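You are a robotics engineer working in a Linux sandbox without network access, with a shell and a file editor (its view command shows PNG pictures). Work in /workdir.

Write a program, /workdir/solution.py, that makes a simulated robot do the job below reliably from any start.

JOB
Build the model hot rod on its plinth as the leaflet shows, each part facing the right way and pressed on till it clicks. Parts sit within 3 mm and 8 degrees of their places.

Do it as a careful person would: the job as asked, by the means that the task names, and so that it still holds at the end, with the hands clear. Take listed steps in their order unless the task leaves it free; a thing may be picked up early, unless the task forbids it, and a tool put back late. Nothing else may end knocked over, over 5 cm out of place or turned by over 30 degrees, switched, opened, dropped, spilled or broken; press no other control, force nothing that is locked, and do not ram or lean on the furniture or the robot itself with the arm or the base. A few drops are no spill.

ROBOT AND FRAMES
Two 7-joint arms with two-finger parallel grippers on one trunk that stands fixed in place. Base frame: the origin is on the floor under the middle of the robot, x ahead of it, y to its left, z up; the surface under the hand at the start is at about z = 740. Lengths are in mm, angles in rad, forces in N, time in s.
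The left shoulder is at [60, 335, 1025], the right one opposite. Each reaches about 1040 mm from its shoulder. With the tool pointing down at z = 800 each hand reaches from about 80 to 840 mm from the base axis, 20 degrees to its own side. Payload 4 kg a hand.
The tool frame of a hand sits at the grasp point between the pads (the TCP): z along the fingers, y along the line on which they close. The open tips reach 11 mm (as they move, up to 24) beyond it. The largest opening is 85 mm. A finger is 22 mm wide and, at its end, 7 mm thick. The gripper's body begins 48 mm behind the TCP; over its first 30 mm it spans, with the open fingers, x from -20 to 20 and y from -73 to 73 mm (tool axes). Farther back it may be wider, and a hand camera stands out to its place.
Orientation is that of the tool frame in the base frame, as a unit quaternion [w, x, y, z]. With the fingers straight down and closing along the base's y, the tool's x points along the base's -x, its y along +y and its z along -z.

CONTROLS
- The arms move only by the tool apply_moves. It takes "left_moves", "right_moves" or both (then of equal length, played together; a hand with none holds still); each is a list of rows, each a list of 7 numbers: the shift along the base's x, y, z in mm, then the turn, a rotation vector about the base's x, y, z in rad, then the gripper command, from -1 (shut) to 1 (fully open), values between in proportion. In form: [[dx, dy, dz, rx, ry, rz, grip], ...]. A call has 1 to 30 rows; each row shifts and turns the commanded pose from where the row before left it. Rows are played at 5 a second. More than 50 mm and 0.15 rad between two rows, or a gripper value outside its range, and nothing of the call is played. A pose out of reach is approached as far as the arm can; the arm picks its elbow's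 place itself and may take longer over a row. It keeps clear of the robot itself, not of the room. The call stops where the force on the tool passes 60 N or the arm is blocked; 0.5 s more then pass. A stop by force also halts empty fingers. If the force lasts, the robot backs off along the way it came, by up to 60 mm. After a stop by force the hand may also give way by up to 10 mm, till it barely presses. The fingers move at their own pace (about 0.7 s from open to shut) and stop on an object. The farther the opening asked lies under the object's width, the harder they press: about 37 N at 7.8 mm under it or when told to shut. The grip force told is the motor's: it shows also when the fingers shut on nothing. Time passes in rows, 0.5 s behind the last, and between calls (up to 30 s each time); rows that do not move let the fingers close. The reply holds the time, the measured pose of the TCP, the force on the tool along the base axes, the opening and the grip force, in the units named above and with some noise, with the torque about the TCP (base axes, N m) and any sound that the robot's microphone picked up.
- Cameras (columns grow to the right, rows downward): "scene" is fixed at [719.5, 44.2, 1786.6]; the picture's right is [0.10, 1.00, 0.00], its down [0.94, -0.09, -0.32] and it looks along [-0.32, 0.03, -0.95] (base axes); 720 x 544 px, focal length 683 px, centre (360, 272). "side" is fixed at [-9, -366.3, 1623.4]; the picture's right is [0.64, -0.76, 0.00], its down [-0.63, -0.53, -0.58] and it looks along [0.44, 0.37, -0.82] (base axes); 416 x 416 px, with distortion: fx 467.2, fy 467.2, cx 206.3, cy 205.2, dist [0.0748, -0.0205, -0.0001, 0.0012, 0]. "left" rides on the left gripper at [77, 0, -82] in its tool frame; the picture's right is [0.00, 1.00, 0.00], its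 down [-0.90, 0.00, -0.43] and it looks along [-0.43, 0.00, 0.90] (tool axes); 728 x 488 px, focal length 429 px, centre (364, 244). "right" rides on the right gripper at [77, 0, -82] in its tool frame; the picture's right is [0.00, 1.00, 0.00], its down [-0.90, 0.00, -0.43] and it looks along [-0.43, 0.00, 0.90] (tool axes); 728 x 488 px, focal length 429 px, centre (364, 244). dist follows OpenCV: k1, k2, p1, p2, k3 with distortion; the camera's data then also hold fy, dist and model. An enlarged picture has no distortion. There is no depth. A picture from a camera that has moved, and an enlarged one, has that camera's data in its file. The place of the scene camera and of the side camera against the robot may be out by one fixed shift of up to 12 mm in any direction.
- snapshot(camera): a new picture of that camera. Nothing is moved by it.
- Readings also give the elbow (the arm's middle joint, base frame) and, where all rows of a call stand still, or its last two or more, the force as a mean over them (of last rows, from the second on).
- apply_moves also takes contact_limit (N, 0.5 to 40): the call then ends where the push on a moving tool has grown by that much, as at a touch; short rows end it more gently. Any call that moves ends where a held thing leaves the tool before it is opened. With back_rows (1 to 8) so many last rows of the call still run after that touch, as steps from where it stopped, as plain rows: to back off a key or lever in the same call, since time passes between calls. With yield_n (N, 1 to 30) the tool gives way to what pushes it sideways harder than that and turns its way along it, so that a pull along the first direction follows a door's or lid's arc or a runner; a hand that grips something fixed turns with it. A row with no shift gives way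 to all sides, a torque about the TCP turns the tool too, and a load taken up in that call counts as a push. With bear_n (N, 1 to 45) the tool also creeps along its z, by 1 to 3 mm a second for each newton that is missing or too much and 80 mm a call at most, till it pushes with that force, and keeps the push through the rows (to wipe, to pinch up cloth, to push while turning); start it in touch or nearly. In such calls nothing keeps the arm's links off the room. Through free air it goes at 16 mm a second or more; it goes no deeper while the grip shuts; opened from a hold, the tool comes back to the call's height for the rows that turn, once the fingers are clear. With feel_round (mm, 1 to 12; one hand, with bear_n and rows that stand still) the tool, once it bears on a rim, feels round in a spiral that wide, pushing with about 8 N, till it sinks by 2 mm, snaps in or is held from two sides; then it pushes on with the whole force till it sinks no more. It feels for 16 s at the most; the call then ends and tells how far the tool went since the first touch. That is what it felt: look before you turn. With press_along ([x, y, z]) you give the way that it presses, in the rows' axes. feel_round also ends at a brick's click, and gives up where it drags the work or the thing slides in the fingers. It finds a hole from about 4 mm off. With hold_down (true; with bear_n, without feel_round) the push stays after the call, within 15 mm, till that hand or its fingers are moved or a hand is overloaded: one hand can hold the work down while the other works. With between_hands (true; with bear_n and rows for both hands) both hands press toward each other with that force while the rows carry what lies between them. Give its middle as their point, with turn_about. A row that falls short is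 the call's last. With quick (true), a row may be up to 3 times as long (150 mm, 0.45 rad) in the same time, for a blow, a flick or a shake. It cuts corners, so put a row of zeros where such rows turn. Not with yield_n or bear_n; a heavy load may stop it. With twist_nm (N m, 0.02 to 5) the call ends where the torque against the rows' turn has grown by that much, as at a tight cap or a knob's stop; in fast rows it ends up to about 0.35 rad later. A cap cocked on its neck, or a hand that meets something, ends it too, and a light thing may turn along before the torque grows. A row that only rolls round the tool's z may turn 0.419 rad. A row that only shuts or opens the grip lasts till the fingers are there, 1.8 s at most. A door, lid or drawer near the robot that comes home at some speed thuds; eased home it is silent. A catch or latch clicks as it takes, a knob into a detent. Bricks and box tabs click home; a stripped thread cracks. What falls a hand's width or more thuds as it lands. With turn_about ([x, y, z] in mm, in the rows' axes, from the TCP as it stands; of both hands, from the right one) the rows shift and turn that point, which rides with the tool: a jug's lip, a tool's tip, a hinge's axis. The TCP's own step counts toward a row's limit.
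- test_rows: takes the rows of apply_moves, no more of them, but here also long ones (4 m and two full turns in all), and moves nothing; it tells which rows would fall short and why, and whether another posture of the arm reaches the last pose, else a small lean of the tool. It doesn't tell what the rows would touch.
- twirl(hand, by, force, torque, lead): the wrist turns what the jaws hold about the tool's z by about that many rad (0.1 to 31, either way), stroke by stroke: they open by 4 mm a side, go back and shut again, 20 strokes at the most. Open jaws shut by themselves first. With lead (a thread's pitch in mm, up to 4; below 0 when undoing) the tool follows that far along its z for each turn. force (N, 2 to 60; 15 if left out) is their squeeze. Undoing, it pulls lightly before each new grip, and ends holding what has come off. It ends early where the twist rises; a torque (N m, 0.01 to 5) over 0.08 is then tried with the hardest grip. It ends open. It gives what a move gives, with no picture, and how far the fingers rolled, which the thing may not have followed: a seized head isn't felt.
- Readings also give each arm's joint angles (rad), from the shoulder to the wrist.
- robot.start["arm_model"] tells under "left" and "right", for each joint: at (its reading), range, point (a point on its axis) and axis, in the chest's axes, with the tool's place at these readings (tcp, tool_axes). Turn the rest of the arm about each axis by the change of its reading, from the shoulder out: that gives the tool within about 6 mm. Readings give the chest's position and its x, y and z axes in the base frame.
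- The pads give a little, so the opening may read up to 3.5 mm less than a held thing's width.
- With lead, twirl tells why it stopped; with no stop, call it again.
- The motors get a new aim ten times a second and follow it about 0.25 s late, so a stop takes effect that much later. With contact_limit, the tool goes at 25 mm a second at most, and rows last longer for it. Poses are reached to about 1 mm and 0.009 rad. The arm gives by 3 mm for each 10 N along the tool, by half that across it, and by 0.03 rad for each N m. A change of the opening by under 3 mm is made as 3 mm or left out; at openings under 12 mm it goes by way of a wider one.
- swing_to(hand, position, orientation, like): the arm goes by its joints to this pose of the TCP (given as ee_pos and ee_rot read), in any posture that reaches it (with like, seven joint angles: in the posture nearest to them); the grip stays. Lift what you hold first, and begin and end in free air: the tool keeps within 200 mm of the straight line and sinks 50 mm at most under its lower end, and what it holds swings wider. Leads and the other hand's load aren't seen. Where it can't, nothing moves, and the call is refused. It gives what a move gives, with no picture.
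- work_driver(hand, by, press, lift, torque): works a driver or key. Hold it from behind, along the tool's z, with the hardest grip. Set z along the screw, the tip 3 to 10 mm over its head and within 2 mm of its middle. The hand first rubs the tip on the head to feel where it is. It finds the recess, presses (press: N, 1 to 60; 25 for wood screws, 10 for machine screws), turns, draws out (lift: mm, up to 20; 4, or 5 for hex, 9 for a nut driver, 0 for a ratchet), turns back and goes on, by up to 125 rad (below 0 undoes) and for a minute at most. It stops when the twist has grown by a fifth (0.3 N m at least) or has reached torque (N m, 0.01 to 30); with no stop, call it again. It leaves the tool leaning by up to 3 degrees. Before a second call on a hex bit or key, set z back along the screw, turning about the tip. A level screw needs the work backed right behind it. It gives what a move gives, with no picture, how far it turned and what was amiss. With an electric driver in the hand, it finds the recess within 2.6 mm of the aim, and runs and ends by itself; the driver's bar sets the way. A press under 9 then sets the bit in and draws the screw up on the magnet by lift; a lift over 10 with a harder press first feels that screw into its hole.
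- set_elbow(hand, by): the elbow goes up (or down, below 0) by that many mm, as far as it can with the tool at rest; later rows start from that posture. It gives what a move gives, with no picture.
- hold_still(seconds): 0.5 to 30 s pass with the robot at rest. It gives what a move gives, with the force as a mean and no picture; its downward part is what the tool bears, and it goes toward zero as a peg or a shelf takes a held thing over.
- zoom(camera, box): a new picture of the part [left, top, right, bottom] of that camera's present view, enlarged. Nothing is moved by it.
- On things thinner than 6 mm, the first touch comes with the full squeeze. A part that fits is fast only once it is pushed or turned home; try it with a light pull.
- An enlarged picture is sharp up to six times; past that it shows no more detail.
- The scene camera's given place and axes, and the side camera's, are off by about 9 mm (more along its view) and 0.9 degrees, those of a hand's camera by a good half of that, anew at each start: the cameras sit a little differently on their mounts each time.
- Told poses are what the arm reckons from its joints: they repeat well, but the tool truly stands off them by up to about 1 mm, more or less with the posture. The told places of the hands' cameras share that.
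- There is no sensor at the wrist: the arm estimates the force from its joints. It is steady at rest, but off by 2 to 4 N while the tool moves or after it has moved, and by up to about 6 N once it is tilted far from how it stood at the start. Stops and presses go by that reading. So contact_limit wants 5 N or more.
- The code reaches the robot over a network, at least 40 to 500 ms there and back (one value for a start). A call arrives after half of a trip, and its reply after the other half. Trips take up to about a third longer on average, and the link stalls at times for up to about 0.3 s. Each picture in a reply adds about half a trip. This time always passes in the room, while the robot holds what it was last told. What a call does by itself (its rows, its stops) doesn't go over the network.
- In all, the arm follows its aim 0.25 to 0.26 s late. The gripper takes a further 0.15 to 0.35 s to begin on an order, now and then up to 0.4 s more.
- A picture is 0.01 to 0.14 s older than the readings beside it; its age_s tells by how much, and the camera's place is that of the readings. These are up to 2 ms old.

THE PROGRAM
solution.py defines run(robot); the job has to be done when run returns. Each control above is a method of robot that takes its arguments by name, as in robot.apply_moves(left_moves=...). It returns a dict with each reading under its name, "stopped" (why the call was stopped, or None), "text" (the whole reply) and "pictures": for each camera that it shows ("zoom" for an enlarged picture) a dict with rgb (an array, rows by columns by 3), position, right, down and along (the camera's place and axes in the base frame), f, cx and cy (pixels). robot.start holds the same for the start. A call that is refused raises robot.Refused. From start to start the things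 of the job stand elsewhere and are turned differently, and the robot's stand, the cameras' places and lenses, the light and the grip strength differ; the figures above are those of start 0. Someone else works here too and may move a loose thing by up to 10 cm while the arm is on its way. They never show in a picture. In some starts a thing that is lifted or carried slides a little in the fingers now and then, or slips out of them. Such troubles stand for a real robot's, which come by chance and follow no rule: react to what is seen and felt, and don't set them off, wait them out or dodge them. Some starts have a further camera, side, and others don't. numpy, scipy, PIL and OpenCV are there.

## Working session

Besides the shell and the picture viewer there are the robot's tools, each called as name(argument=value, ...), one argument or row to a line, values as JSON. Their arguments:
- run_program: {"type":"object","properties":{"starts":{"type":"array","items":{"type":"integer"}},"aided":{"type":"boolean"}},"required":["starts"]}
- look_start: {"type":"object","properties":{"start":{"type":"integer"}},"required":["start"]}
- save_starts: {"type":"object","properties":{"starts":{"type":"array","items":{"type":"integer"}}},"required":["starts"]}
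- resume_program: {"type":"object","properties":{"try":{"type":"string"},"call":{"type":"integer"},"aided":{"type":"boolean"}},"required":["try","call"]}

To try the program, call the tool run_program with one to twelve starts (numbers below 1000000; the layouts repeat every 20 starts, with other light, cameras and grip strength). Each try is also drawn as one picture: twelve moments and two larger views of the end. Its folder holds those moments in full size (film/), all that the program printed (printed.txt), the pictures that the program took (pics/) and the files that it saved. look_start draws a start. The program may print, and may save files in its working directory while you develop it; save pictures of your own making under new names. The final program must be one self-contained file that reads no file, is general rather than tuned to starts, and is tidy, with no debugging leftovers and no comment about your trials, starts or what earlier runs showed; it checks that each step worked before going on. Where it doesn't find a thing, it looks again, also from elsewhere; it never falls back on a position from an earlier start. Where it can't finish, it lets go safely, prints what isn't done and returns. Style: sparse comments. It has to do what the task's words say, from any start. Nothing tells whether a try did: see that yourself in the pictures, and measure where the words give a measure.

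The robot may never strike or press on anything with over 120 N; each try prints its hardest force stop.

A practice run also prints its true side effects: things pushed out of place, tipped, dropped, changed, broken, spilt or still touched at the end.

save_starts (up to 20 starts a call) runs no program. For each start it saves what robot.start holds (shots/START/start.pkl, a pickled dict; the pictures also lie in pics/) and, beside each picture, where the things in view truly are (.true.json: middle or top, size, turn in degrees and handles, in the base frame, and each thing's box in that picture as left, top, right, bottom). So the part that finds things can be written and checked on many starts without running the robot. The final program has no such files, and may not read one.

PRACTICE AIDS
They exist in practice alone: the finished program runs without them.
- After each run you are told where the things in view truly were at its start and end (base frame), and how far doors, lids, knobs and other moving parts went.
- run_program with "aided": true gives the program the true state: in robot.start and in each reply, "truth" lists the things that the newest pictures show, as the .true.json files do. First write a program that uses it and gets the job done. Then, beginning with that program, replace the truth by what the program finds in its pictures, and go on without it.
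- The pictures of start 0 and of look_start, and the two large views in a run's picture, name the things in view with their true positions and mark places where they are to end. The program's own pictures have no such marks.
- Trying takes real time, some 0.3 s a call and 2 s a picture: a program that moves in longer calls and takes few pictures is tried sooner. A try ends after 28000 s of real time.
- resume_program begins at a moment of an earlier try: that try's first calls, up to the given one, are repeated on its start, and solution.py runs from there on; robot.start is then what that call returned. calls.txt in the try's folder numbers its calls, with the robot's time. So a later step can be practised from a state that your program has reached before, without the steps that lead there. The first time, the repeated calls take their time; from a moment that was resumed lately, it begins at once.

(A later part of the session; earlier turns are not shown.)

```bash
cd /workdir && cat src/f_hand.py
```

```text
# ---------------------------------------------------------------- the hands

STIFFNESS = 1.9  # N/mm, of an arm that presses on something
TRUNK = Solid([rod((x, y, TABLE), (x, y, top), radius, 12)
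               for x, y, top, radius in ((-30, 0, 1800, 85), (60, 335, 1080, 55), (60, -335, 1080, 55))])


class Trouble(Exception):
    """A step did not go as planned."""


class NoWay(Trouble):
    """An arm cannot get to where it is wanted."""


class Lost(Trouble):
    """A part cannot be found."""


class Unclear(Trouble):
    """A picture does not show how a part is held."""


class Hand:
    """One arm with its gripper and camera."""

    def __init__(self, cell, name):
        self.cell, self.name, self.arm = cell, name, Arm(cell.reading, name)
        self.side = 1 if name == 'left' else -1
        self.correction, self.wood = np.eye(4), None
        self.command, self.refused, self.parked = 85.0, [], self.q
        self.bias, self.effort = np.zeros(3), 0
        self.held, self.hold, self.width = None, None, 0.0
        self.trust = 0.0  # how well a picture has borne out the hold since the part last touched anything
        self.seeds = np.random.default_rng(1).uniform(self.arm.lower, self.arm.limits, (400, 7))
        self.seeds[:, 1] = abs(self.seeds[:, 1]) * 0.6
        self.seeds[:, 0] *= 0.4
        self.seeds[:, 2] *= 0.5

    @property
    def other(self):
        return self.cell.hands[HANDS[self.side > 0]]

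    @property
    def T(self):
        return reading_pose(self.cell.reading, self.name)

    @property
    def q(self):
        return np.array(self.cell.reading[self.name + '_joint angles'])

    @property
    def opening(self):
        return float(np.clip(self.cell.reading[self.name + '_grip_width'], 0, 85))

    @property
    def force(self):
        return np.array(self.cell.reading[self.name + '_ft_force'])

    @property
    def is_empty(self):
        return self.opening < 1.5

    @property
    def load(self):
        return [(self.held.kind.shape, self.T @ self.hold)] if self.held else []

    @property
    def own_spheres(self):
        """Spheres round the hand and its load, in the tool frame."""
        spheres = hand_spheres(self.opening)
        if self.held:
            shape = self.held.kind.shape
            spheres = np.vstack([spheres, np.r_[apply(self.hold, shape.centre), shape.radius]])
        return spheres

    def spheres(self, q):
        """Centres and radii of spheres round the hand, its load and the arm, for each posture."""
        T, joints, _ = self.arm.forward(q)
        local = self.own_spheres
        links = [joints[:, a] + t * (joints[:, b] - joints[:, a])
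                 for a, b, n in ((6, 5, 2), (5, 3, 6), (3, 1, 6)) for t in np.arange(n) / n]
        centres = local[:, :3] @ T[:, :3, :3].transpose(0, 2, 1) + T[:, None, :3, 3]
        radii = np.r_[local[:, 3], 44, 48, 58, [50] * 5, 66, [52] * 5]
        return np.concatenate([centres, np.stack(links, 1)], 1), radii

    def clearance(self, q, low=False, other_q=None):
        """Room to the things, the other arm and the trunk; in low postures the hand itself is among the things."""
        centres, radii = self.spheres(q)
        room = self.cell.room(centres, 30 if low else CLUTTER) - radii
        theirs, their_radii = self.other.spheres(self.other.q if other_q is None else other_q)
        apart = np.linalg.norm(centres[:, :, None] - theirs.reshape(-1, 3), axis=3) - np.tile(their_radii, len(theirs))
        barred = [80 * np.linalg.norm(q - posture, axis=1) - 10 for posture in self.refused]
        trunk = TRUNK.distance(centres[:, :-7].reshape(-1, 3)).reshape(len(centres), -1) - radii[:-7]
        return np.min([room[:, -12 if low else 0:].min(1), (apart.min(2) - radii).min(1), trunk.min(1), *barred], 0)

    def strain(self, q):
        """What speaks against a posture: joint ends, a straight arm, a low elbow, a flipped wrist, a long way."""
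        elbow = self.arm.forward(q)[1][:, 3]
        return (40 * np.maximum(0.45 - self.arm.margin(q), 0) ** 2 + 3 * np.maximum(0.7 - q[:, 3], 0)
                + np.maximum(1330 - elbow[:, 2], 0) / 120 + np.maximum(230 - self.side * elbow[:, 1], 0) / 80
                + 3 * np.clip(0.25 - q[:, 5], 0, 0.5) + 0.12 * abs(q - self.q).sum(1))

    def postures(self, goals, seeds=8, room=8, low=False, other_q=None):
        """For each tool pose the easiest clear posture and its strain (inf if there is none)."""
        goals = np.reshape(goals, (-1, 4, 4))
        starts = np.vstack([self.q, self.seeds[:seeds - 1]])
        q, reached = self.arm.solve(np.repeat(goals, seeds, 0), np.tile(starts, (len(goals), 1)), 30, ease=0.35)
        cost = np.full(len(q), np.inf)
        k = np.flatnonzero(reached & (self.arm.margin(q) > 0.08))
        if len(k):
            cost[k] = np.where(self.clearance(q[k], low, other_q) > room, self.strain(q[k]), np.inf)
        best = np.arange(len(goals)) * seeds + cost.reshape(-1, seeds).argmin(1)
        return q[best], cost[best]

    def above(self, tools):
        """The tool poses, each raised into free air."""
        local, raised, lifts = self.own_spheres, np.array(tools), np.arange(0, 260, 10)
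        centres = local[:, :3] @ raised[:, :3, :3].transpose(0, 2, 1) + raised[:, None, :3, 3]
        free = (self.cell.room(centres + lifts[:, None, None, None] * Z) - local[:, 3]).min(2) > 12
        raised[:, 2, 3] += lifts[np.where(free.any(0), free.argmax(0), -1)]
        return raised

    def access(self, tools, backs, other_q=None):
        """For tool poses among the things: postures in free air and down there, and their strain."""
        low, strain = self.postures(tools, low=True, other_q=other_q)
        entries = np.array(tools)
        entries[:, :3, 3] += backs
        high, reached = self.arm.solve(self.above(entries), low)
        reached &= (self.arm.margin(high) > 0.08) & (self.clearance(high, other_q=other_q) > 6)
        return high, low, np.where(reached & (abs(high - low).max(1) < 1), strain, np.inf)

    def is_clear(self, a, b, room):
        """Whether the swing between two postures keeps its distance, less so near its ends."""
        q = np.linspace(a, b, int(abs(b - a).max() / 0.05) + 3)
        found = self.clearance(q)
        tool = self.spheres(q)[0][:, :2].mean(1)
        allowed = [found[k] - 3 + 0.15 * np.linalg.norm(tool - tool[k], axis=1) for k in (0, -1)]
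        return bool((found >= np.minimum(room, np.minimum(*allowed))).all())

    def detours(self, ends):
        """Postures to pass through: the ends drawn back in several ways, and others at random."""
        ways = np.array([(0, 0, 30), (-30, 0, 70), (-80, 0, 150), (0, 120, 30), (-120, 100, 220), (-60, 260, 120)])
        goals = np.array([shifted(T, way * (1, self.side, 1)) for T in self.arm.forward(ends)[0] for way in ways])
        drawn, reached = self.arm.solve(goals, np.repeat(ends, len(ways), 0))
        scatter = np.random.default_rng(0).normal(size=(50, 7)) * np.linspace(0.3, 1, 50)[:, None]
        others = ends.mean(0) + scatter * [0.6, 0.5, 0.6, 0.5, 1, 1, 0.5]
        return np.vstack([drawn[reached], np.clip(others, self.arm.lower + 0.2, self.arm.limits - 0.2)])

    def exposure(self, q):
        """How far above or beside the middle of the table a load is in these postures."""
        away = self.arm.forward(q.reshape(-1, 7))[0][:, :3, 3] - self.cell.plinth[:3, 3]
        return np.maximum(abs(away) - (130, 480, 170), 0).sum(1).reshape(q.shape[:-1]) / 100

    def route(self, goal, room=25):
        """Postures that lead to the goal, the goal last."""
        ends = np.array([self.q, goal])
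        if self.is_clear(*ends, room):
            return [goal]
        vias = self.detours(ends)
        stops, clear = np.vstack([ends, vias[self.clearance(vias) > room]]), set()
        lengths = np.linalg.norm((stops[:, None] - stops) * [1, 1, 1, 1, 0.6, 0.6, 0.3], axis=2) + 0.2
        if self.held:
            lengths += 2 * self.exposure(stops) + 3 * self.exposure((stops[:, None] + stops) / 2)
        while (after := dijkstra(lengths, indices=1, return_predecessors=True)[1])[0] >= 0:
            path = [0]
            while path[-1] != 1:
                leg = path[-1], after[path[-1]]
                if leg not in clear and not self.is_clear(*stops[list(leg)], room):
                    break
                clear.add(leg)
                path.append(leg[1])
            if path[-1] == 1:
                return stops[path[1:]]
            lengths[leg] = lengths[leg[::-1]] = 0
        raise NoWay(f'no clear way for the {self.name} arm')

    def swing(self, goal, splits=2):
        T = self.arm.forward(goal)[0][0]
        path = self.arm.forward(np.linspace(self.q, goal, 9))[0][:, :3, 3]
        if splits == 0 or np.linalg.norm(path - np.linspace(path[0], path[-1], 9), axis=1).max() < 60:
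            x, y, z, w = Rotation.from_matrix(T[:3, :3]).as_quat()
            try:
                stopped = self.cell.call('swing_to', hand=self.name, position=T[:3, 3].tolist(),
                                         orientation=[w, x, y, z], like=goal.tolist())['stopped']
                if stopped:
                    raise Trouble(f'the {self.name} arm was stopped: {stopped}')
                return
            except self.cell.robot.Refused:
                if splits == 0:
                    self.refused.append((self.q + goal) / 2)
                    raise
        self.swing((self.q + goal) / 2, splits - 1)
        self.swing(goal, splits - 1)

    def travel(self, goal):
        """Goes to a posture through free air, by another way where a swing is refused."""
        for _ in range(4):
            with suppress(self.cell.robot.Refused):
                for stop in self.route(goal):
                    self.swing(stop)
                return
            note('refused', self.refused[-1], goal)
        raise NoWay(f'the {self.name} arm finds no way')

    def rows(self, shift, twist=np.zeros(3), step=30.0, count=1):
        n = int(max(count, np.ceil(np.linalg.norm(shift) / step), np.ceil(np.linalg.norm(twist) / 0.12)))
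        return [(np.r_[shift, twist] / n).tolist() + [self.command / 42.5 - 1]] * n

    def play(self, rows, **options):
        while True:
            reply = self.cell.call('apply_moves', **{self.name + '_moves': rows[:30]}, **options)
            rows = rows[30:]
            if reply['stopped'] or not rows:
                return reply

    def move(self, T, step=30.0, **options):
        """Goes to a tool pose in a straight line."""
        now = self.T
        twist = turn_vector(T[:3, :3] @ now[:3, :3].T)
        return self.play(self.rows(T[:3, 3] - now[:3, 3], twist, step), **options)

    def glide(self, T, touch=None):
        """A straight move that has to arrive; with touch it gives up at that much contact."""
        reply = self.move(T, **({'contact_limit': touch} if touch else {}))
        if reply['stopped'] or gap(self.T, T)[0] > 4:
            raise Trouble(f'the {self.name} hand did not get through: {reply["stopped"] or "out of reach"}')

    def shift(self, by, step=30.0, **options):
        return self.play(self.rows(np.asarray(by, float), step=step), **options)

    def feed(self, goal, way, unloaded, force):
        """Moves along a way toward a pose till the push reaches a force; gives how far short of it the hand stays."""
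        if (short := (goal[:3, 3] - self.T[:3, 3]) @ way) > 5:
            self.shift((short + 1) * way, step=1.0, contact_limit=6)
        for _ in range(25):
            short = (goal[:3, 3] - self.T[:3, 3]) @ way
            if short < 1.2 or (unloaded - self.force) @ way > force:
                break
            self.shift(1.8 * way, step=0.9)
        note('fed', short, self.T[:3, 3] - goal[:3, 3], self.force)
        return short

    def withdraw(self):
        """Rises into free air; an empty hand first takes its weight off and backs out along its fingers."""
        if self.force[2] > 15:
            self.shift(self.force[2] / STIFFNESS * Z, step=5.0)
        if not self.held and self.above([self.T])[0, 2, 3] > self.T[2, 3] + 15:
            self.move(self.T @ pose(-40 * Z), step=10.0)
        self.move(self.above([self.T])[0])

    def set_opening(self, opening):
        self.command = float(np.clip(opening, 0, 85))
        return self.play(self.rows(np.zeros(3), count=3))

    def zoom(self, point, radius, tiles):
        """The view round a point, put together from tiles x tiles enlarged pictures."""
        wide = self.cell.robot.start['pictures'][self.name]
        size = np.array(wide['rgb'].shape[1::-1])
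        q = apply(inverse(self.T @ CAMERA @ self.correction), point)
        eighths = np.clip(np.ceil(16 * wide['f'] * radius / q[2] / size[1] / tiles), 1, 8 // tiles)
        tile = (size * eighths / 8).astype(int)
        middle = wide['f'] * q[:2] / q[2] + [wide['cx'], wide['cy']]
        corner = np.clip(middle - tile * tiles / 2, 0, size - tile * tiles).astype(int)
        boxes = [[np.r_[corner + tile * (i, j), corner + tile * (i + 1, j + 1)].tolist() for i in range(tiles)]
                 for j in range(tiles)]
        grid = [[self.cell.robot.zoom(camera=self.name, box=b)['pictures']['zoom'] for b in row] for row in boxes]
        return grid[0][0] if tiles == 1 else dict(grid[0][0], rgb=stitched([[p['rgb'] for p in row] for row in grid]))

    def look(self, point=None, radius=None, tiles=1, settle=True):
        """A picture from this hand: the whole view, or enlarged round a point."""
        if settle:
            self.cell.call('hold_still', seconds=0.5)
        if point is None:
            picture = self.cell.robot.snapshot(camera=self.name)['pictures'][self.name]
        else:
            picture = self.zoom(point, radius, tiles)
        view = View(picture, self.correction)
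        view.hand, view.tool = self, self.T
        view.blockers = [(fingers(round(self.opening)), self.T), (gripper(round(self.other.opening)), self.other.T)]
        return view

    def go_any(self, goals):
        """Travels to the easiest of these tool poses, if there is one."""
        q, cost = self.postures(np.array(goals), seeds=5, room=25)
        for k in np.argsort(cost)[:3]:
            if cost[k] < 9:
                try:
                    self.travel(q[k])
                    return True
                except NoWay:
                    continue
        return False

    def go_view(self, point, direction, distance, rolls=(0, 0.4, -0.4, np.pi), high=0.1):
        """Takes the camera to where it sees the point along the direction, high in its picture."""
        eye, axes = point - distance * unit(direction), frame(direction, X)
        return self.go_any([pose(eye, axes @ turn(roll * Z) @ turn(-high * X)) @ inverse(CAMERA) for roll in rolls])

    def park(self):
        place = np.array([300, 450 * self.side, 1030])
        if np.linalg.norm(self.T[:3, 3] - place) > 20:
            self.go_any([pose(place, turn(a * Z) @ DOWN) for a in np.arange(8) * np.pi / 4])
        self.parked = self.q
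```

```bash
cd /workdir && ls runs/048_start419 && cat runs/048_start419/printed.txt | tail -20; diff -r src src_047 && echo same; cat src/j_plan.py
```

```text
calls.txt
film
film.png
pics
printed.txt
solution.py
{'stopped': 'stopped (left hand): the held thing left the tool; the commanded pose is now the measured one', 'time_s': 1325.2, 'left_ee_pos': [336.4, 204.5, 911.1], 'left_ee_rot': [-0.115, -0.454, 0.871, -0.146], 'left_ft_force': [-1.5, -1.2, -0.2], 'left_ft_torque': [0.02, -0.34, 0.2], 'left_grip_width': 0.0, 'left_grip_force': 30.1, 'left_joint angles': [-0.723, 0.372, -0.963, 2.183, -0.108, 0.735, 2.054], 'left_elbow': [166.0, 434.2, 1419.1], 'heard': 'thud'}
Traceback (most recent call last):
  File "solution.py", line 7, in run
    print(r['time_s'], r.get('heard'))
          ~^^^^^^^^^^
KeyError: 'time_s'
same


# ---------------------------------------------------------------- planning

def spun(kind, T):
    """The poses to try for a part: a wheel's spin is free, and its x axis is best upward."""
    if not kind.round:
        return [T]
    axle = T[:3, 2]
    T = pose(T[:3, 3], frame(axle, np.cross(axle, Z) if abs(axle[2]) < 0.999 else Y))
    return [T] if abs(axle[2]) < 0.5 else [T @ twin for twin in kind.twins[::4]]


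def strains(hand, grasps, T, costs, backs):
    """What the arm has against each grasp on a part at T, going by the best one of each orientation."""
    order = np.argsort(costs)[:np.isfinite(costs).sum()]
    families, first = np.unique(grasps.family[order], return_index=True)
    found = np.full(grasps.family.max() + 1, np.inf)
    if len(order):
        tools = T @ grasps.tools[order[first]]
        found[families] = 0.6 * hand.access(tools, backs(tools))[2]
    return found[grasps.family]


def along_tool(tools):
    return -40 * tools[..., :3, 2]


class Routes:
    """For one hand: the cost of putting a part on with each grasp, and of getting there by turning it over."""

    def __init__(self, cell, hand, part, place):
        self.hand, grasps, M = hand, part.kind.grasps, cell.plinth @ place @ part.kind.lean
        self.mount = grasps.mount_costs(M)
        self.mount += strains(hand, grasps, M, self.mount + grasps.costs, lambda _: 25 * M[:3, 2])
        self.rooms = Rooms(grasps, M, cell.things(part), np.isfinite(self.mount), SNUG)
        for costs in grasps.taking:
            while not self.rooms.settle((costs + self.direct).argmin()):
                pass
        rests = [rest for rest, _, _ in grasps.releases]
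        stale = np.array([6.0 * part.rests.count(rest) for rest in rests])
        self.to_go = np.full(len(grasps.rests), 99.0)
        for _ in range(5):
            self.onward = grasps.leaving + (self.to_go[rests] + stale)[:, None]
            totals = grasps.taking + np.minimum(self.direct, self.onward.min(0))
            self.to_go, self.next = totals.min(1).clip(0, 99), totals.argmin(1)

    @property
    def direct(self):
        return self.mount + room_cost(self.rooms.bounds)


def free_spots(cell, hand, part, shared, count=7):
    """Places on and beside the hand's mat with most room for the part, and what speaks against each."""
    radius = part.kind.shape.radius
    on_mat = table_grid((0, 0), (MAT.high[:2] - radius) // 15 * 15, 15).reshape(-1, 2)
    beside = table_grid((0, hand.side * (MAT.high[1] + radius + 20)), (60, 0), 20).reshape(-1, 2)
    spots = apply(cell.mats[hand.name], [(*xy, BOARD) for xy in on_mat] + [(*xy, 0) for xy in beside])
    spots[:, 2] = [TABLE + BOARD] * len(on_mat) + [TABLE] * len(beside)
    others = np.vstack([apply(T, shape.edge_points[::3]) for shape, T in cell.fixtures() + cell.loose(part)])
    free = cKDTree(others[:, :2]).query(spots[:, :2])[0] - radius
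    costs = np.where(free > 8, 40 / np.clip(free, 8, 70), np.inf) + 0.3 * (spots[:, 2] == TABLE)
    costs += shared * np.maximum(abs(spots[:, 1]) - 150, 0) / 40
    found = []
    while len(found) < count and np.isfinite(costs.min()):
        found.append((spots[costs.argmin()], costs.min()))
        costs[np.linalg.norm(spots - found[-1][0], axis=1) < 35] = np.inf
    return found


def release_width(part, grip, width, rest, T):
    """The width that the fingers have to clear: the whole part's, if it is to tip over from T into its rest."""
    tips = gap(T, part.kind.grasps.rests[rest])[1] > 0.1
    return min(2 * abs(apply(inverse(grip), part.kind.shape.corners)[:, 1]).max(), 76) if tips else width


def find_spot(cell, hand, part, grip, width, rest, T):
    """Where to let the part go, turned as T, so that it can be taken up well again; and a posture over there."""
    grasps, things, taker = part.kind.grasps, cell.things(part), part.routes.hand
    following = part.routes.next[rest]
    again, again_width = grasps.rests[rest] @ grasps.tools[following], grasps.widths[following]
    spots = free_spots(cell, hand, part, False) if taker is hand else [
        spot for owner in (hand, taker) for spot in free_spots(cell, owner, part, True)]
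    options = [(pose(spot, turn(a * np.pi / 6 * Z)), cost) for spot, cost in spots for a in range(12)]
    if not options:
        return None
    places, costs = (np.array(v) for v in zip(*options))
    high, _, strain = hand.access(places @ T @ grip, 20 * Z)
    costs = costs + 0.6 * strain
    k = np.flatnonzero(np.isfinite(costs))
    if len(k):
        costs[k] += 0.6 * taker.access(places[k] @ again, along_tool(places[k] @ again), taker.other.parked)[2]
    best, least, widths = None, np.inf, {width, release_width(part, grip, width, rest, T)}
    for k in np.argsort(costs):
        if costs[k] + 2 * room_cost(ROOMY) >= least:
            break
        cost = costs[k] + room_cost(min(tightest(places[k] @ T @ grip, w, things)[0] for w in widths))
        cost += room_cost(tightest(places[k] @ again, again_width, things)[0])
        if cost < least:
            best, least = (places[k], high[k]), cost
    return best


def plan_pick(cell, hand, part, aside):
    """The best grasp: the tool's pose, the width, and the way to let go on the table (None: onto the car)."""
    grasps, routes, things, plans = part.kind.grasps, part.routes, cell.things(part), []
    for T in spun(part.kind, part.T):
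        pick = grasps.costs + grasps.floor_costs(T, cell.floor_at(part.centre))
        for tool in part.fumbles:
            alike = (grasps.tools[:, :3, :3] * (inverse(T) @ tool)[:3, :3]).sum((1, 2)) > 2.95
            pick += 8 * tilt_of(T @ grasps.tools) ** 2 + 4 * alike
        pick += strains(hand, grasps, T, pick, along_tool)
        rooms = Rooms(grasps, T, things, np.isfinite(pick))
        onward, spot_searches = routes.onward + 3, 0
        elsewhere = onward.min(0)
        while spot_searches < 8:
            direct = routes.direct + (np.inf if aside else 0)
            total = pick + room_cost(rooms.bounds) + np.minimum(direct, elsewhere)
            k = total.argmin()
            if not np.isfinite(total[k]):
                break
            if not rooms.settle(k) or (direct[k] <= elsewhere[k] and not routes.rooms.settle(k)):
                continue
            tool, width = T @ grasps.tools[k], grasps.widths[k]
            if not np.isfinite(hand.access(tool[None], along_tool(tool))[2][0]):
                pick[grasps.family == grasps.family[k]] = np.inf
                continue
            release = None if direct[k] <= elsewhere[k] else onward[:, k].argmin()
            if release is None or find_spot(cell, hand, part, grasps.tools[k], width, *grasps.releases[release][:2]):
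                plans.append((total[k], T, tool, width, release))
                break
            onward[release, grasps.family == grasps.family[k]] = np.inf
            elsewhere, spot_searches = onward.min(0), spot_searches + 1
    if not plans:
        raise NoWay(f'no way to take the {part.kind.name}')
    _, part.T, *plan = min(plans, key=lambda found: found[0])
    note('plan', part.kind.name, hand.name, _, 'up', part.T[2, :3], 'tilt', np.degrees(tilt_of(plan[0])), 'w', plan[1],
         'room', tightest(plan[0], plan[1], things)[0], None if plan[2] is None else grasps.releases[plan[2]][1][2, :3])
    return plan


def fingertip_poses(cell, point, leans):
    """Poses in which the shut fingers touch a point of the car from above, each with its lean."""
    for lean, bearing, roll in [(0, 0, roll) for roll in range(4)] + list(itertools.product(leans, range(8), range(4))):
        R = cell.plinth[:3, :3] @ turn(turn(bearing * np.pi / 4 * Z) @ X * lean) @ turn(roll * np.pi / 2 * Z) @ DOWN
        tips = box(11, 7.5, (tip_reach(0),) * 2) @ R.T
        yield pose(point - tips[tips[:, 2] < tips[:, 2].min() + 0.5].mean(0), R), lean


def plan_press(hand, options, way, things, frail=(), other_q=None):
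    """The best of these (cost, tool pose) pairs for the shut hand: the pose, and the postures from free air to it."""
    options = sorted(options, key=lambda option: option[0])
    for first in range(0, len(options), 80):
        costs, tools = (np.array(v) for v in zip(*options[first:first + 80]))
        high, low, strain = hand.access(tools, -20 * way, other_q)
        for k in np.argsort(costs + 0.4 * strain)[:np.isfinite(strain).sum()]:
            if tightest(shifted(tools[k], -3 * way), 0, things, 0)[0] > 1.1 and tightest(tools[k], 0, frail)[0] > 7:
                note('press plan', costs[k], strain[k], np.degrees(tilt_of(tools[k])))
                return tools[k], np.linspace(high[k], low[k], 3)
    raise NoWay(f'no way for the {hand.name} hand to press on the car')


def plan_hold_down(cell, worker, tool, postures):
    """How the other hand can press the chassis down beside the axle, clear of the worker in these postures."""
    centres, radii = worker.spheres(postures)
    work, local, options = apply(inverse(cell.plinth), tool[:3, 3]), hand_spheres(0), []
    for x, y, z in HOLD_DOWN_SPOTS:
        for T, lean in fingertip_poses(cell, apply(cell.plinth, (x, -np.sign(work[1]) * y, z)), (0.3, 0.55, 0.8)):
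            apart = np.linalg.norm(apply(T, local[:, :3])[:, None, None] - centres, axis=3)
            apart -= radii + local[:, 3, None, None]
            if apart.min() > 10:
                options.append((((x - work[0]) / 30) ** 2 + 3 * lean ** 2 + 10 / min(apart.min(), 30), T))
    return plan_press(worker.other, options, -Z, cell.things(), cell.fixtures()[2:], postures)
```

```bash
cd /workdir && cat src/k_work.py src/m_run.py
```

```text
# ---------------------------------------------------------------- handling the parts

def examine(cell, hand, part):
    """Looks at the part from two places over the coming grasp."""
    hover, views = hand.T, []
    for side in (1, -1):
        hand.move(hand.above([hover @ pose((-15, 40 * side, 0))])[0])
        views.append(hand.look(part.centre, part.kind.shape.radius + 14))
    if not recognise(cell, views, part):
        raise Trouble(f'the {part.kind.name} is not where it was')


def rides_peg(cell, part, place):
    """Whether a loose part has its socket over the peg or axle of this place."""
    out = (inverse(cell.plinth @ place) @ part.T)[2, 3]
    return out < part.kind.depth - 1 and part.kind.same(part.T, cell.plinth @ place @ pose(out * Z), 4, 0.2)


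def take(cell, hand, builder, part, place, aside):
    """Picks the part up for the builder to put on; gives the way to let it go on the table, or None if it can go on."""
    hand.other.park()
    builder.other.park()
    part.routes, looked, confirmed = Routes(cell, builder, part, place), None, 0
    for _ in range(5):
        tool, width, release = plan_pick(cell, hand, part, aside or builder is not hand)
        if looked is not None and np.less(gap(looked, tool), (25, 0.3)).all():
            break
        hand.travel(hand.access(tool[None], along_tool(tool))[0][0])
        if confirmed == 2:
            break
        hand.command, looked, before = 85, tool, part.T
        examine(cell, hand, part)
        confirmed = confirmed + 1 if part.kind.same(before, part.T, 4, 0.15) else 0
    else:
        raise Trouble(f'the pictures of the {part.kind.name} disagree')
    near = shifted(tool, 0.7 * along_tool(tool))
    part.fumbles.append(tool)
    hand.command = min(max(width + SPARE, 15), 85)
    hand.glide(hand.above([shifted(tool, along_tool(tool))])[0])
    hand.glide(near, touch=10)
    hand.move(near)
    hand.glide(tool, touch=8)
    hold = inverse(hand.T) @ part.T
    hand.set_opening(0)
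    note('grip', hand.opening, width, cell.reading[hand.name + '_grip_force'], hand.force)
    part.sure = False
    if not max(width - 5.5, 1.5) < hand.opening < width + 3:
        hand.set_opening(min(max(width, hand.opening) + SPARE, 85))
        raise Trouble(f'the {part.kind.name} is not in the grip')
    on_peg = rides_peg(cell, part, place)
    part.last_seen, part.T, builder.effort = part.centre, None, builder.effort + 1
    hand.held, hand.hold, hand.width, hand.trust = part, hold, width, 0.0
    part.presses, part.fumbles = 0, []
    hand.glide(shifted(hand.T, 25 * Z))
    if on_peg and not refit_car(cell, [hand.look().behind(hand.load)], least=0.33):
        hand.move(tool, step=5.0, contact_limit=10)
        let_go(hand, tool @ hold, spare=SNUG)
        part.tugs += 1
        raise Trouble(f'the car comes up with the {part.kind.name}')
    hand.glide(hand.above([hand.T])[0])
    return release


def check_hold(cell, hand):
    """Finds how the part sits in the fingers now, and gives the view that shows it."""
    kind, T = hand.held.kind, hand.T @ hand.hold
    if hand.is_empty:
        raise Trouble(f'the {kind.name} has slipped out')
    if abs(hand.opening - hand.width) > 7:
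        raise Unclear(f'the {kind.name} has tumbled in the grip')
    view = hand.look(apply(T, kind.shape.centre), kind.shape.radius + 10)
    views = [view.behind([(cell.car, cell.plinth)])]
    ray = np.r_[unit(apply(T, kind.shape.centre) - view.eye), 0, 0, 0]
    axes, depth = hand.T[:3, :3], 30 * np.outer(ray, ray)
    found = [T] + [fit(views, kind.shape, T, reaches, stiffness, starts=starts) for reaches, stiffness, starts in (
        ((3, 1.5, 0.8, 0.6), springs((1.5, 3, 1.5), 0.025, axes) + depth, 60),
        ((5, 2, 1, 0.6), springs(2.5, 0.04) + depth, 60),
        ((5, 2, 1, 0.6), springs(2.5, 0.2) + depth, 60),
        ((10, 5, 2, 1, 0.6), springs((12, 4, 12), 0.5, axes), 90))]
    qualities = np.array([judge(views, kind.shape, guess)[1] for guess in found])
    moves = np.array([min(gap(guess, T)[0], 4) for guess in found])
    best = (qualities - (0, 0.025, 0.03, 0.07, 0.13) - 0.15 * np.clip(hand.trust - 0.45, 0, 0.3) * moves).argmax()
    note('hold', qualities, best, (found[best][:3, 3] - T[:3, 3]) @ hand.T[:3, :3],
         np.degrees(turn_vector(found[best][:3, :3] @ T[:3, :3].T)) @ hand.T[:3, :3], show=(views, kind.shape, found[best]))
    if qualities[best] < 0.33:
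        raise Unclear(f'the {kind.name} is not to be made out in the grip')
    hand.hold, hand.trust = inverse(hand.T) @ right_way_round(views, kind, found[best], T), qualities[best]
    return view


def let_go(hand, T, width=0.0, spare=SPARE - 1):
    """Opens the fingers, clear of a thing of that width, and leaves the part at T."""
    part = hand.held
    hand.set_opening(max(hand.opening, hand.width, width) + spare)
    hand.held, part.T, part.last_seen = None, T, apply(T, part.kind.shape.centre)
    hand.withdraw()


def choose_spot(cell, hand, release):
    """A spot for the held part, to lie in the way given if its hold allows that, or at last just as it hangs."""
    part, grasps, grip = hand.held, hand.held.kind.grasps, inverse(hand.hold)
    costs = np.array([floor_cost((T @ grip)[None], hand.width - 1, -0.8)[0] + cost + part.routes.to_go[rest]
                      - 8 * (k == release) for k, (rest, T, cost) in enumerate(grasps.releases)])
    hanging = resting(part.kind.shape, DOWN @ hand.hold[:3, :3])
    hanging[2, 3] += max(tip_reach(hand.width) + 2 - (hanging @ grip)[2, 3], 0)
    ways = [grasps.releases[k][:2] for k in np.argsort(costs)[:np.isfinite(costs).sum()]]
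    for rest, T in ways + [(np.argmax([T[2, :3] @ hanging[2, :3] for T in grasps.rests]), hanging)]:
        if spot := find_spot(cell, hand, part, grip, hand.width, rest, T):
            return rest, T, *spot
    raise NoWay(f'no place for the {part.kind.name}')


def put_down(cell, hand, release=None):
    part = hand.held
    for _ in range(3):
        rest, T, spot, posture = choose_spot(cell, hand, release)
        planned = spot @ T @ inverse(hand.hold)
        hand.travel(posture)
        part.sure = False
        with suppress(Unclear):
            check_hold(cell, hand)
            part.sure = True
        tool = spot @ T @ inverse(hand.hold)
        if np.less(gap(tool, planned), (2, 0.06)).all():
            break
    hand.move(shifted(tool, (6 if part.sure else 30) * Z), contact_limit=10)
    part.sure &= hand.feed(shifted(tool, -2 * Z), -Z, hand.force, 3) < 6
    let_go(hand, spot @ part.kind.grasps.rests[rest], release_width(part, inverse(hand.hold), hand.width, rest, T))
    part.rests.append(rest)


def drag_free(cell, hand, part):
    """Draws a part that is hemmed in toward more room, under the shut fingers' tips."""
    spots, others = apply(part.T, part.kind.shape.spots), cell.things(part)
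    walls = [(shape, inverse(T)) for shape, T in others if T[2, 3] + shape.radius > spots[:, 2].min()
             and (shape not in (MAT, RACK) or spots[:, 2].min() < TABLE + BOARD / 2)]
    home = cell.mats[hand.name][:3, 3]

    def room(way):
        swept = np.vstack([spots[::5] + share * way + 3 * Z for share in (0.3, 0.65, 1)])
        apart = np.min([shape.distance(apply(back, swept)) for shape, back in walls], 0)
        astray = np.linalg.norm(part.centre + way - home)
        return np.where(apart < 0, 10 * apart, np.minimum(apart, 30)).mean() - 0.03 * astray

    way = max((turn(a * Z) @ X * 30 for a in np.arange(16) * np.pi / 8), key=room)
    top = spots[(spots[:, 2] - 0.7 * np.linalg.norm((spots - part.centre)[:, :2], axis=1)).argmax()]
    options = [(8 * lean ** 2, T) for T, lean in fingertip_poses(cell, top, (0.25, 0.5))]
    hand.other.park()
    tool, postures = plan_press(hand, options, -Z, others)
    note('drag', part.kind.name, way)
    hand.set_opening(0)
    hand.travel(postures[0])
    hand.move(shifted(tool, 15 * Z), contact_limit=10)
    hand.feed(shifted(tool, -4 * Z), -Z, hand.force, 5)
    hand.shift(way, step=3.0, contact_limit=15)
    part.T, part.sure = shifted(part.T, 0.8 * (hand.T[:3, 3] - tool[:3, 3]) * (1, 1, 0)), False
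    hand.withdraw()
    look_closely(cell, hand, part)


# ---------------------------------------------------------------- the job

def take_any(cell, parts, aside=False):
    """Takes one of these parts with either hand; gives the hand and the way to let go, or None."""
    for (holder, builder), part in itertools.product(((0, 0), (1, 0), (1, 1)), parts):
        place = next(place for kind, place in LEAFLET[len(cell.built) - 1:] if kind is part.kind)
        hands = hands_for(cell, part, place)
        with suppress(NoWay):
            return hands[holder], take(cell, hands[holder], hands[builder], part, place, aside)
    return None


def make_room(cell, part):
    """Puts a close neighbour of the part aside, or else draws the part itself into the open."""
    near = cKDTree(apply(part.T, part.kind.shape.spots))
    gaps = {other: near.query(apply(other.T, other.kind.shape.spots))[0].min()
            for other in cell.parts if other.T is not None and other is not part}
    if taken := take_any(cell, sorted((other for other in gaps if gaps[other] < 18), key=gaps.get), aside=True):
        return put_down(cell, *taken)
    for hand in nearer_first(cell, part.centre[1] - cell.plinth[1, 3] / 2):
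        with suppress(NoWay):
            return drag_free(cell, hand, part)
    part.T = None
    raise NoWay(f'no way to take the {part.kind.name}')


def advance(cell, kind, place):
    """Brings a part of this kind one move nearer to its place; tells whether it is on."""
    for part in cell.parts:
        if part.T is None and not part.given_up:
            search_for(cell, part)
    parts = [part for part in cell.parts if part.kind is kind]
    if all(part.T is None for part in parts) and not search_for(cell, parts[0]):
        raise Lost(f'the {kind.name} is nowhere to be seen')
    parts = [part for part in parts if part.T is not None]
    for part in parts:
        if rides_peg(cell, part, place) and (part.presses < 4 or kind.round):
            hand = hands_for(cell, part, place)[0]
            look_over(hand, part.centre, 60, 220, count=1)
            secure(cell, hand, part, place)
            return True
    taken = take_any(cell, parts)
    if not taken:
        make_room(cell, parts[0])
        return False
    hand, release = taken
    if release is not None:
        put_down(cell, hand, release)
        return False
    part = hand.held
    mount(cell, hand, place)
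    secure(cell, hand, part, place)
    return True


def recover(cell):
    """Brings both hands back into free air, and puts down what they still hold."""
    cell.call('hold_still', seconds=1.0)
    for hand in sorted(cell.hands.values(), key=lambda hand: not hand.held):
        if hand.held and hand.is_empty:
            hand.held.last_seen, hand.held = hand.T[:3, 3], None
        hand.withdraw()
    for hand in cell.hands.values():
        if hand.held:
            hand.other.park()
            put_down(cell, hand)


def build(cell, kind, place):
    upset = False
    for hand in cell.hands.values():
        hand.effort = 0
    for _ in range(30):
        try:
            if upset:
                recover(cell)
                upset = False
            if advance(cell, kind, place):
                return
        except Lost:
            raise
        except cell.mishaps as trouble:
            note('TROUBLE', trouble, '' if isinstance(trouble, (Trouble, cell.robot.Refused)) else __import__('traceback').format_exc())
            print(f'Trying the {kind.name} again, because {trouble}.')
            upset = True
    raise Trouble(f'the {kind.name} could not be put on')


def leave(cell):
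    """Lets go of what is still held, and takes both hands out of the way."""
    with suppress(*cell.mishaps):
        recover(cell)
    for hand in cell.hands.values():
        with suppress(*cell.mishaps):
            if hand.held:
                hand.shift((TABLE - hand.T[2, 3]) * Z, step=5.0, contact_limit=6)
                let_go(hand, hand.T @ hand.hold)
            hand.park()


def run(robot):
    cell = Cell(robot)
    try:
        survey(cell)
        for kind, place in LEAFLET:
            build(cell, kind, place)
        print('The hot rod is built.')
    except cell.mishaps as trouble:
        print(f'Not done, because {trouble}. Still to go on:', ', '.join(part.kind.name for part in cell.parts))
    leave(cell)
```

```bash
cd /workdir && cat src/h_kcell.py && sed -n 1,40p src/g_layout.py && cat dev/xr.py | head -90
```

```text
# ---------------------------------------------------------------- the work cell

CLUTTER = 75
CAR_ZONE = Solid([box(135, 62, (0, 118))])
STAND_ZONE = Shape([('any', np.vstack([box((-3, 400), 212, (0, 8)), box((153, 400), 212, (260, 270))]))], step=10)
ANY_STAND = Solid([box((530, 1100), (-450, 550), (TABLE, TABLE + 275))])


class Part:
    """A loose part; its pose is None while it is not known."""

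    def __init__(self, kind, T=None):
        self.kind, self.T, self.last_seen = kind, T, None
        self.sure = self.given_up = False
        self.routes, self.rests, self.fumbles = None, [], []
        self.presses = self.mountings = self.tugs = 0

    @property
    def centre(self):
        return apply(self.T, self.kind.shape.centre)


class Cell:
    """The robot, and what is known of the things on the table."""

    def __init__(self, robot):
        self.robot, self.reading = robot, robot.start
        self.mishaps = (Trouble, robot.Refused, ValueError, cv2.error)  # the last two: a fit that has nothing to go on
        self.clicks, self.sounds = 0, []
        self.hands = {name: Hand(self, name) for name in HANDS}
        self.plinth = self.stand = None
        self.mats, self.boards = {}, []
        self.parts = [Part(kind) for kind, _ in LEAFLET]
        self.built, self.car = [(CHASSIS, np.eye(4))], CHASSIS

    def call(self, control, **arguments):
        self.reading = getattr(self.robot, control)(**arguments)
        heard = re.findall('snap|pop', str(self.reading.get('heard')))
        self.clicks += heard.count('snap') - heard.count('pop')
        self.sounds += heard
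        return self.reading

    @property
    def has_clicked(self):
        """Whether the part in hand and all before it have clicked on."""
        return self.clicks >= len(self.built)

    def room(self, points, clutter=CLUTTER):
        """Distance from the space that the things on the table may take up."""
        zones = [(ANY_STAND, np.eye(4)) if self.stand is None else (STAND_ZONE, self.stand)]
        if len(self.built) > 5:
            zones.append((CAR_ZONE, self.plinth))
        flat = points.reshape(-1, 3)
        apart = [flat[:, 2] - TABLE - clutter] + [zone.distance(apply(inverse(T), flat)) for zone, T in zones]
        return np.min(apart, 0).reshape(points.shape[:-1])

    def loose(self, without=None):
        return [(part.kind.shape, part.T) for part in self.parts if part.T is not None and part is not without]

    def fixtures(self):
        return [(STAND_ZONE, self.stand)] + [(shape, self.plinth @ place) for shape, place in self.built]

    def things(self, without=None):
        return self.boards + self.fixtures() + self.loose(without)

    def standing_over(self, floors):
        """The stand, and what of the car is higher than these floors."""
        pieces = [piece for piece in self.car.pieces if TABLE + piece[:, 2].max() > max(floors) + 3]
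        return [(STAND_ZONE, self.stand)] + ([(Solid(pieces), self.plinth)] if pieces else [])

    def has_room(self, shape, T):
        """Whether the car leaves room for a shape at this pose."""
        return (self.car.distance(apply(inverse(self.plinth) @ T, shape.spots)) < -1.5).mean() < 0.08

    def reaches_into(self, middle, half):
        """Whether the car stands in this patch of the table."""
        return bool((abs(self.plinth[:2, 3] - middle) < np.add(half, 40)).all())

    def floor_at(self, point, margin=25):
        """The height of the floor at a point, counting the boards that reach well beyond it."""
        on_board = any((abs(apply(inverse(T), point)[:2]) < shape.high[:2] - margin).all() for shape, T in self.boards)
        return TABLE + BOARD * on_board

    def add_to_car(self, part, place):
        self.parts.remove(part)
        if all(other.kind is not part.kind for other in self.parts):
            vars(part.kind).pop('grasps', None)
        self.clicks, self.sounds = len(self.built), []
        self.built.append((part.kind.shape, place))
        self.car = Assembly(self.built)


# ---------------------------------------------------------------- finding the big things

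def table_grid(middle, half, cell):
    spans = [m + np.arange(-h, h + cell, cell) for m, h in zip(middle, half)]
    return np.stack(np.meshgrid(*spans, indexing='ij'), -1)


def on_grid(view, image, grid, z):
    return sample(image, view.project(np.dstack([grid, np.full(grid.shape[:2], z)]))[0])


def level_edges(views, grid, z):
    """Edge directions (at the double angle) on which the pictures agree at this height."""
    total, count = 0, 0
    for view in views:
        image = on_grid(view, view.softened, grid, z).astype(np.float32)
        valid = cv2.erode(on_grid(view, view.free, grid, z), np.ones((5, 5))) > 0
        gx, gy = (cv2.Scharr(image, -1, *d, scale=1 / 32) for d in ((0, 1), (1, 0)))
        field = np.dstack([(gx * gx - gy * gy).sum(2), 2 * (gx * gy).sum(2)])
        size = np.linalg.norm(field, axis=2) + 1e-6
        weight = saturate(0.4 * np.sqrt(size) / (image.mean(2) + 15)) * valid / size
        total, count = total + field * weight[..., None], count + valid
    return cv2.GaussianBlur(np.float32(total / (count[..., None] + 0.3)), (0, 0), 1.3)


def sweep(views, shape, middle, half, degrees, count, cell=3.0):
    """The likeliest upright poses of a big shape within a patch of the table, by its level edges."""
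    k = shape.seen_edges(np.array([-900.0, 0, 3000]))
    k = k[abs(shape.tangents[k, 2]) < 0.1]
    heights = (shape.edge_points[k, 2] / 8).round() * 8
    reach = int(np.linalg.norm(shape.corners[:, :2], axis=1).max() / cell) + 2
    grid = table_grid(middle, np.add(half, reach * cell), cell)
    scores = 0
    for height in np.unique(heights):
        level = k[heights == height]
        if shape.lengths[level].sum() < 0.06 * shape.lengths[k].sum():
            continue
        field, found = level_edges(views, grid, TABLE + shape.edge_points[level, 2].mean()), []

FROM=None
_run,_survey,_build,_Cell=run,survey,build,Cell
def survey(c):
    if not FROM: _survey(c); checkpoint(c,'m0'); print('unseen',[p.kind.name for p in c.parts if p.T is None])
def build(c,kind,place):
    n=next(i for i,s in enumerate(LEAFLET) if s[1] is place)
    if n>=len(c.built)-1: _build(c,kind,place); checkpoint(c,'m%d'%(n+1))
def run(robot):
    global Cell
    c=restore(robot,FROM) if FROM else fresh(robot)
    Cell=lambda r:c
    _run(robot)
```

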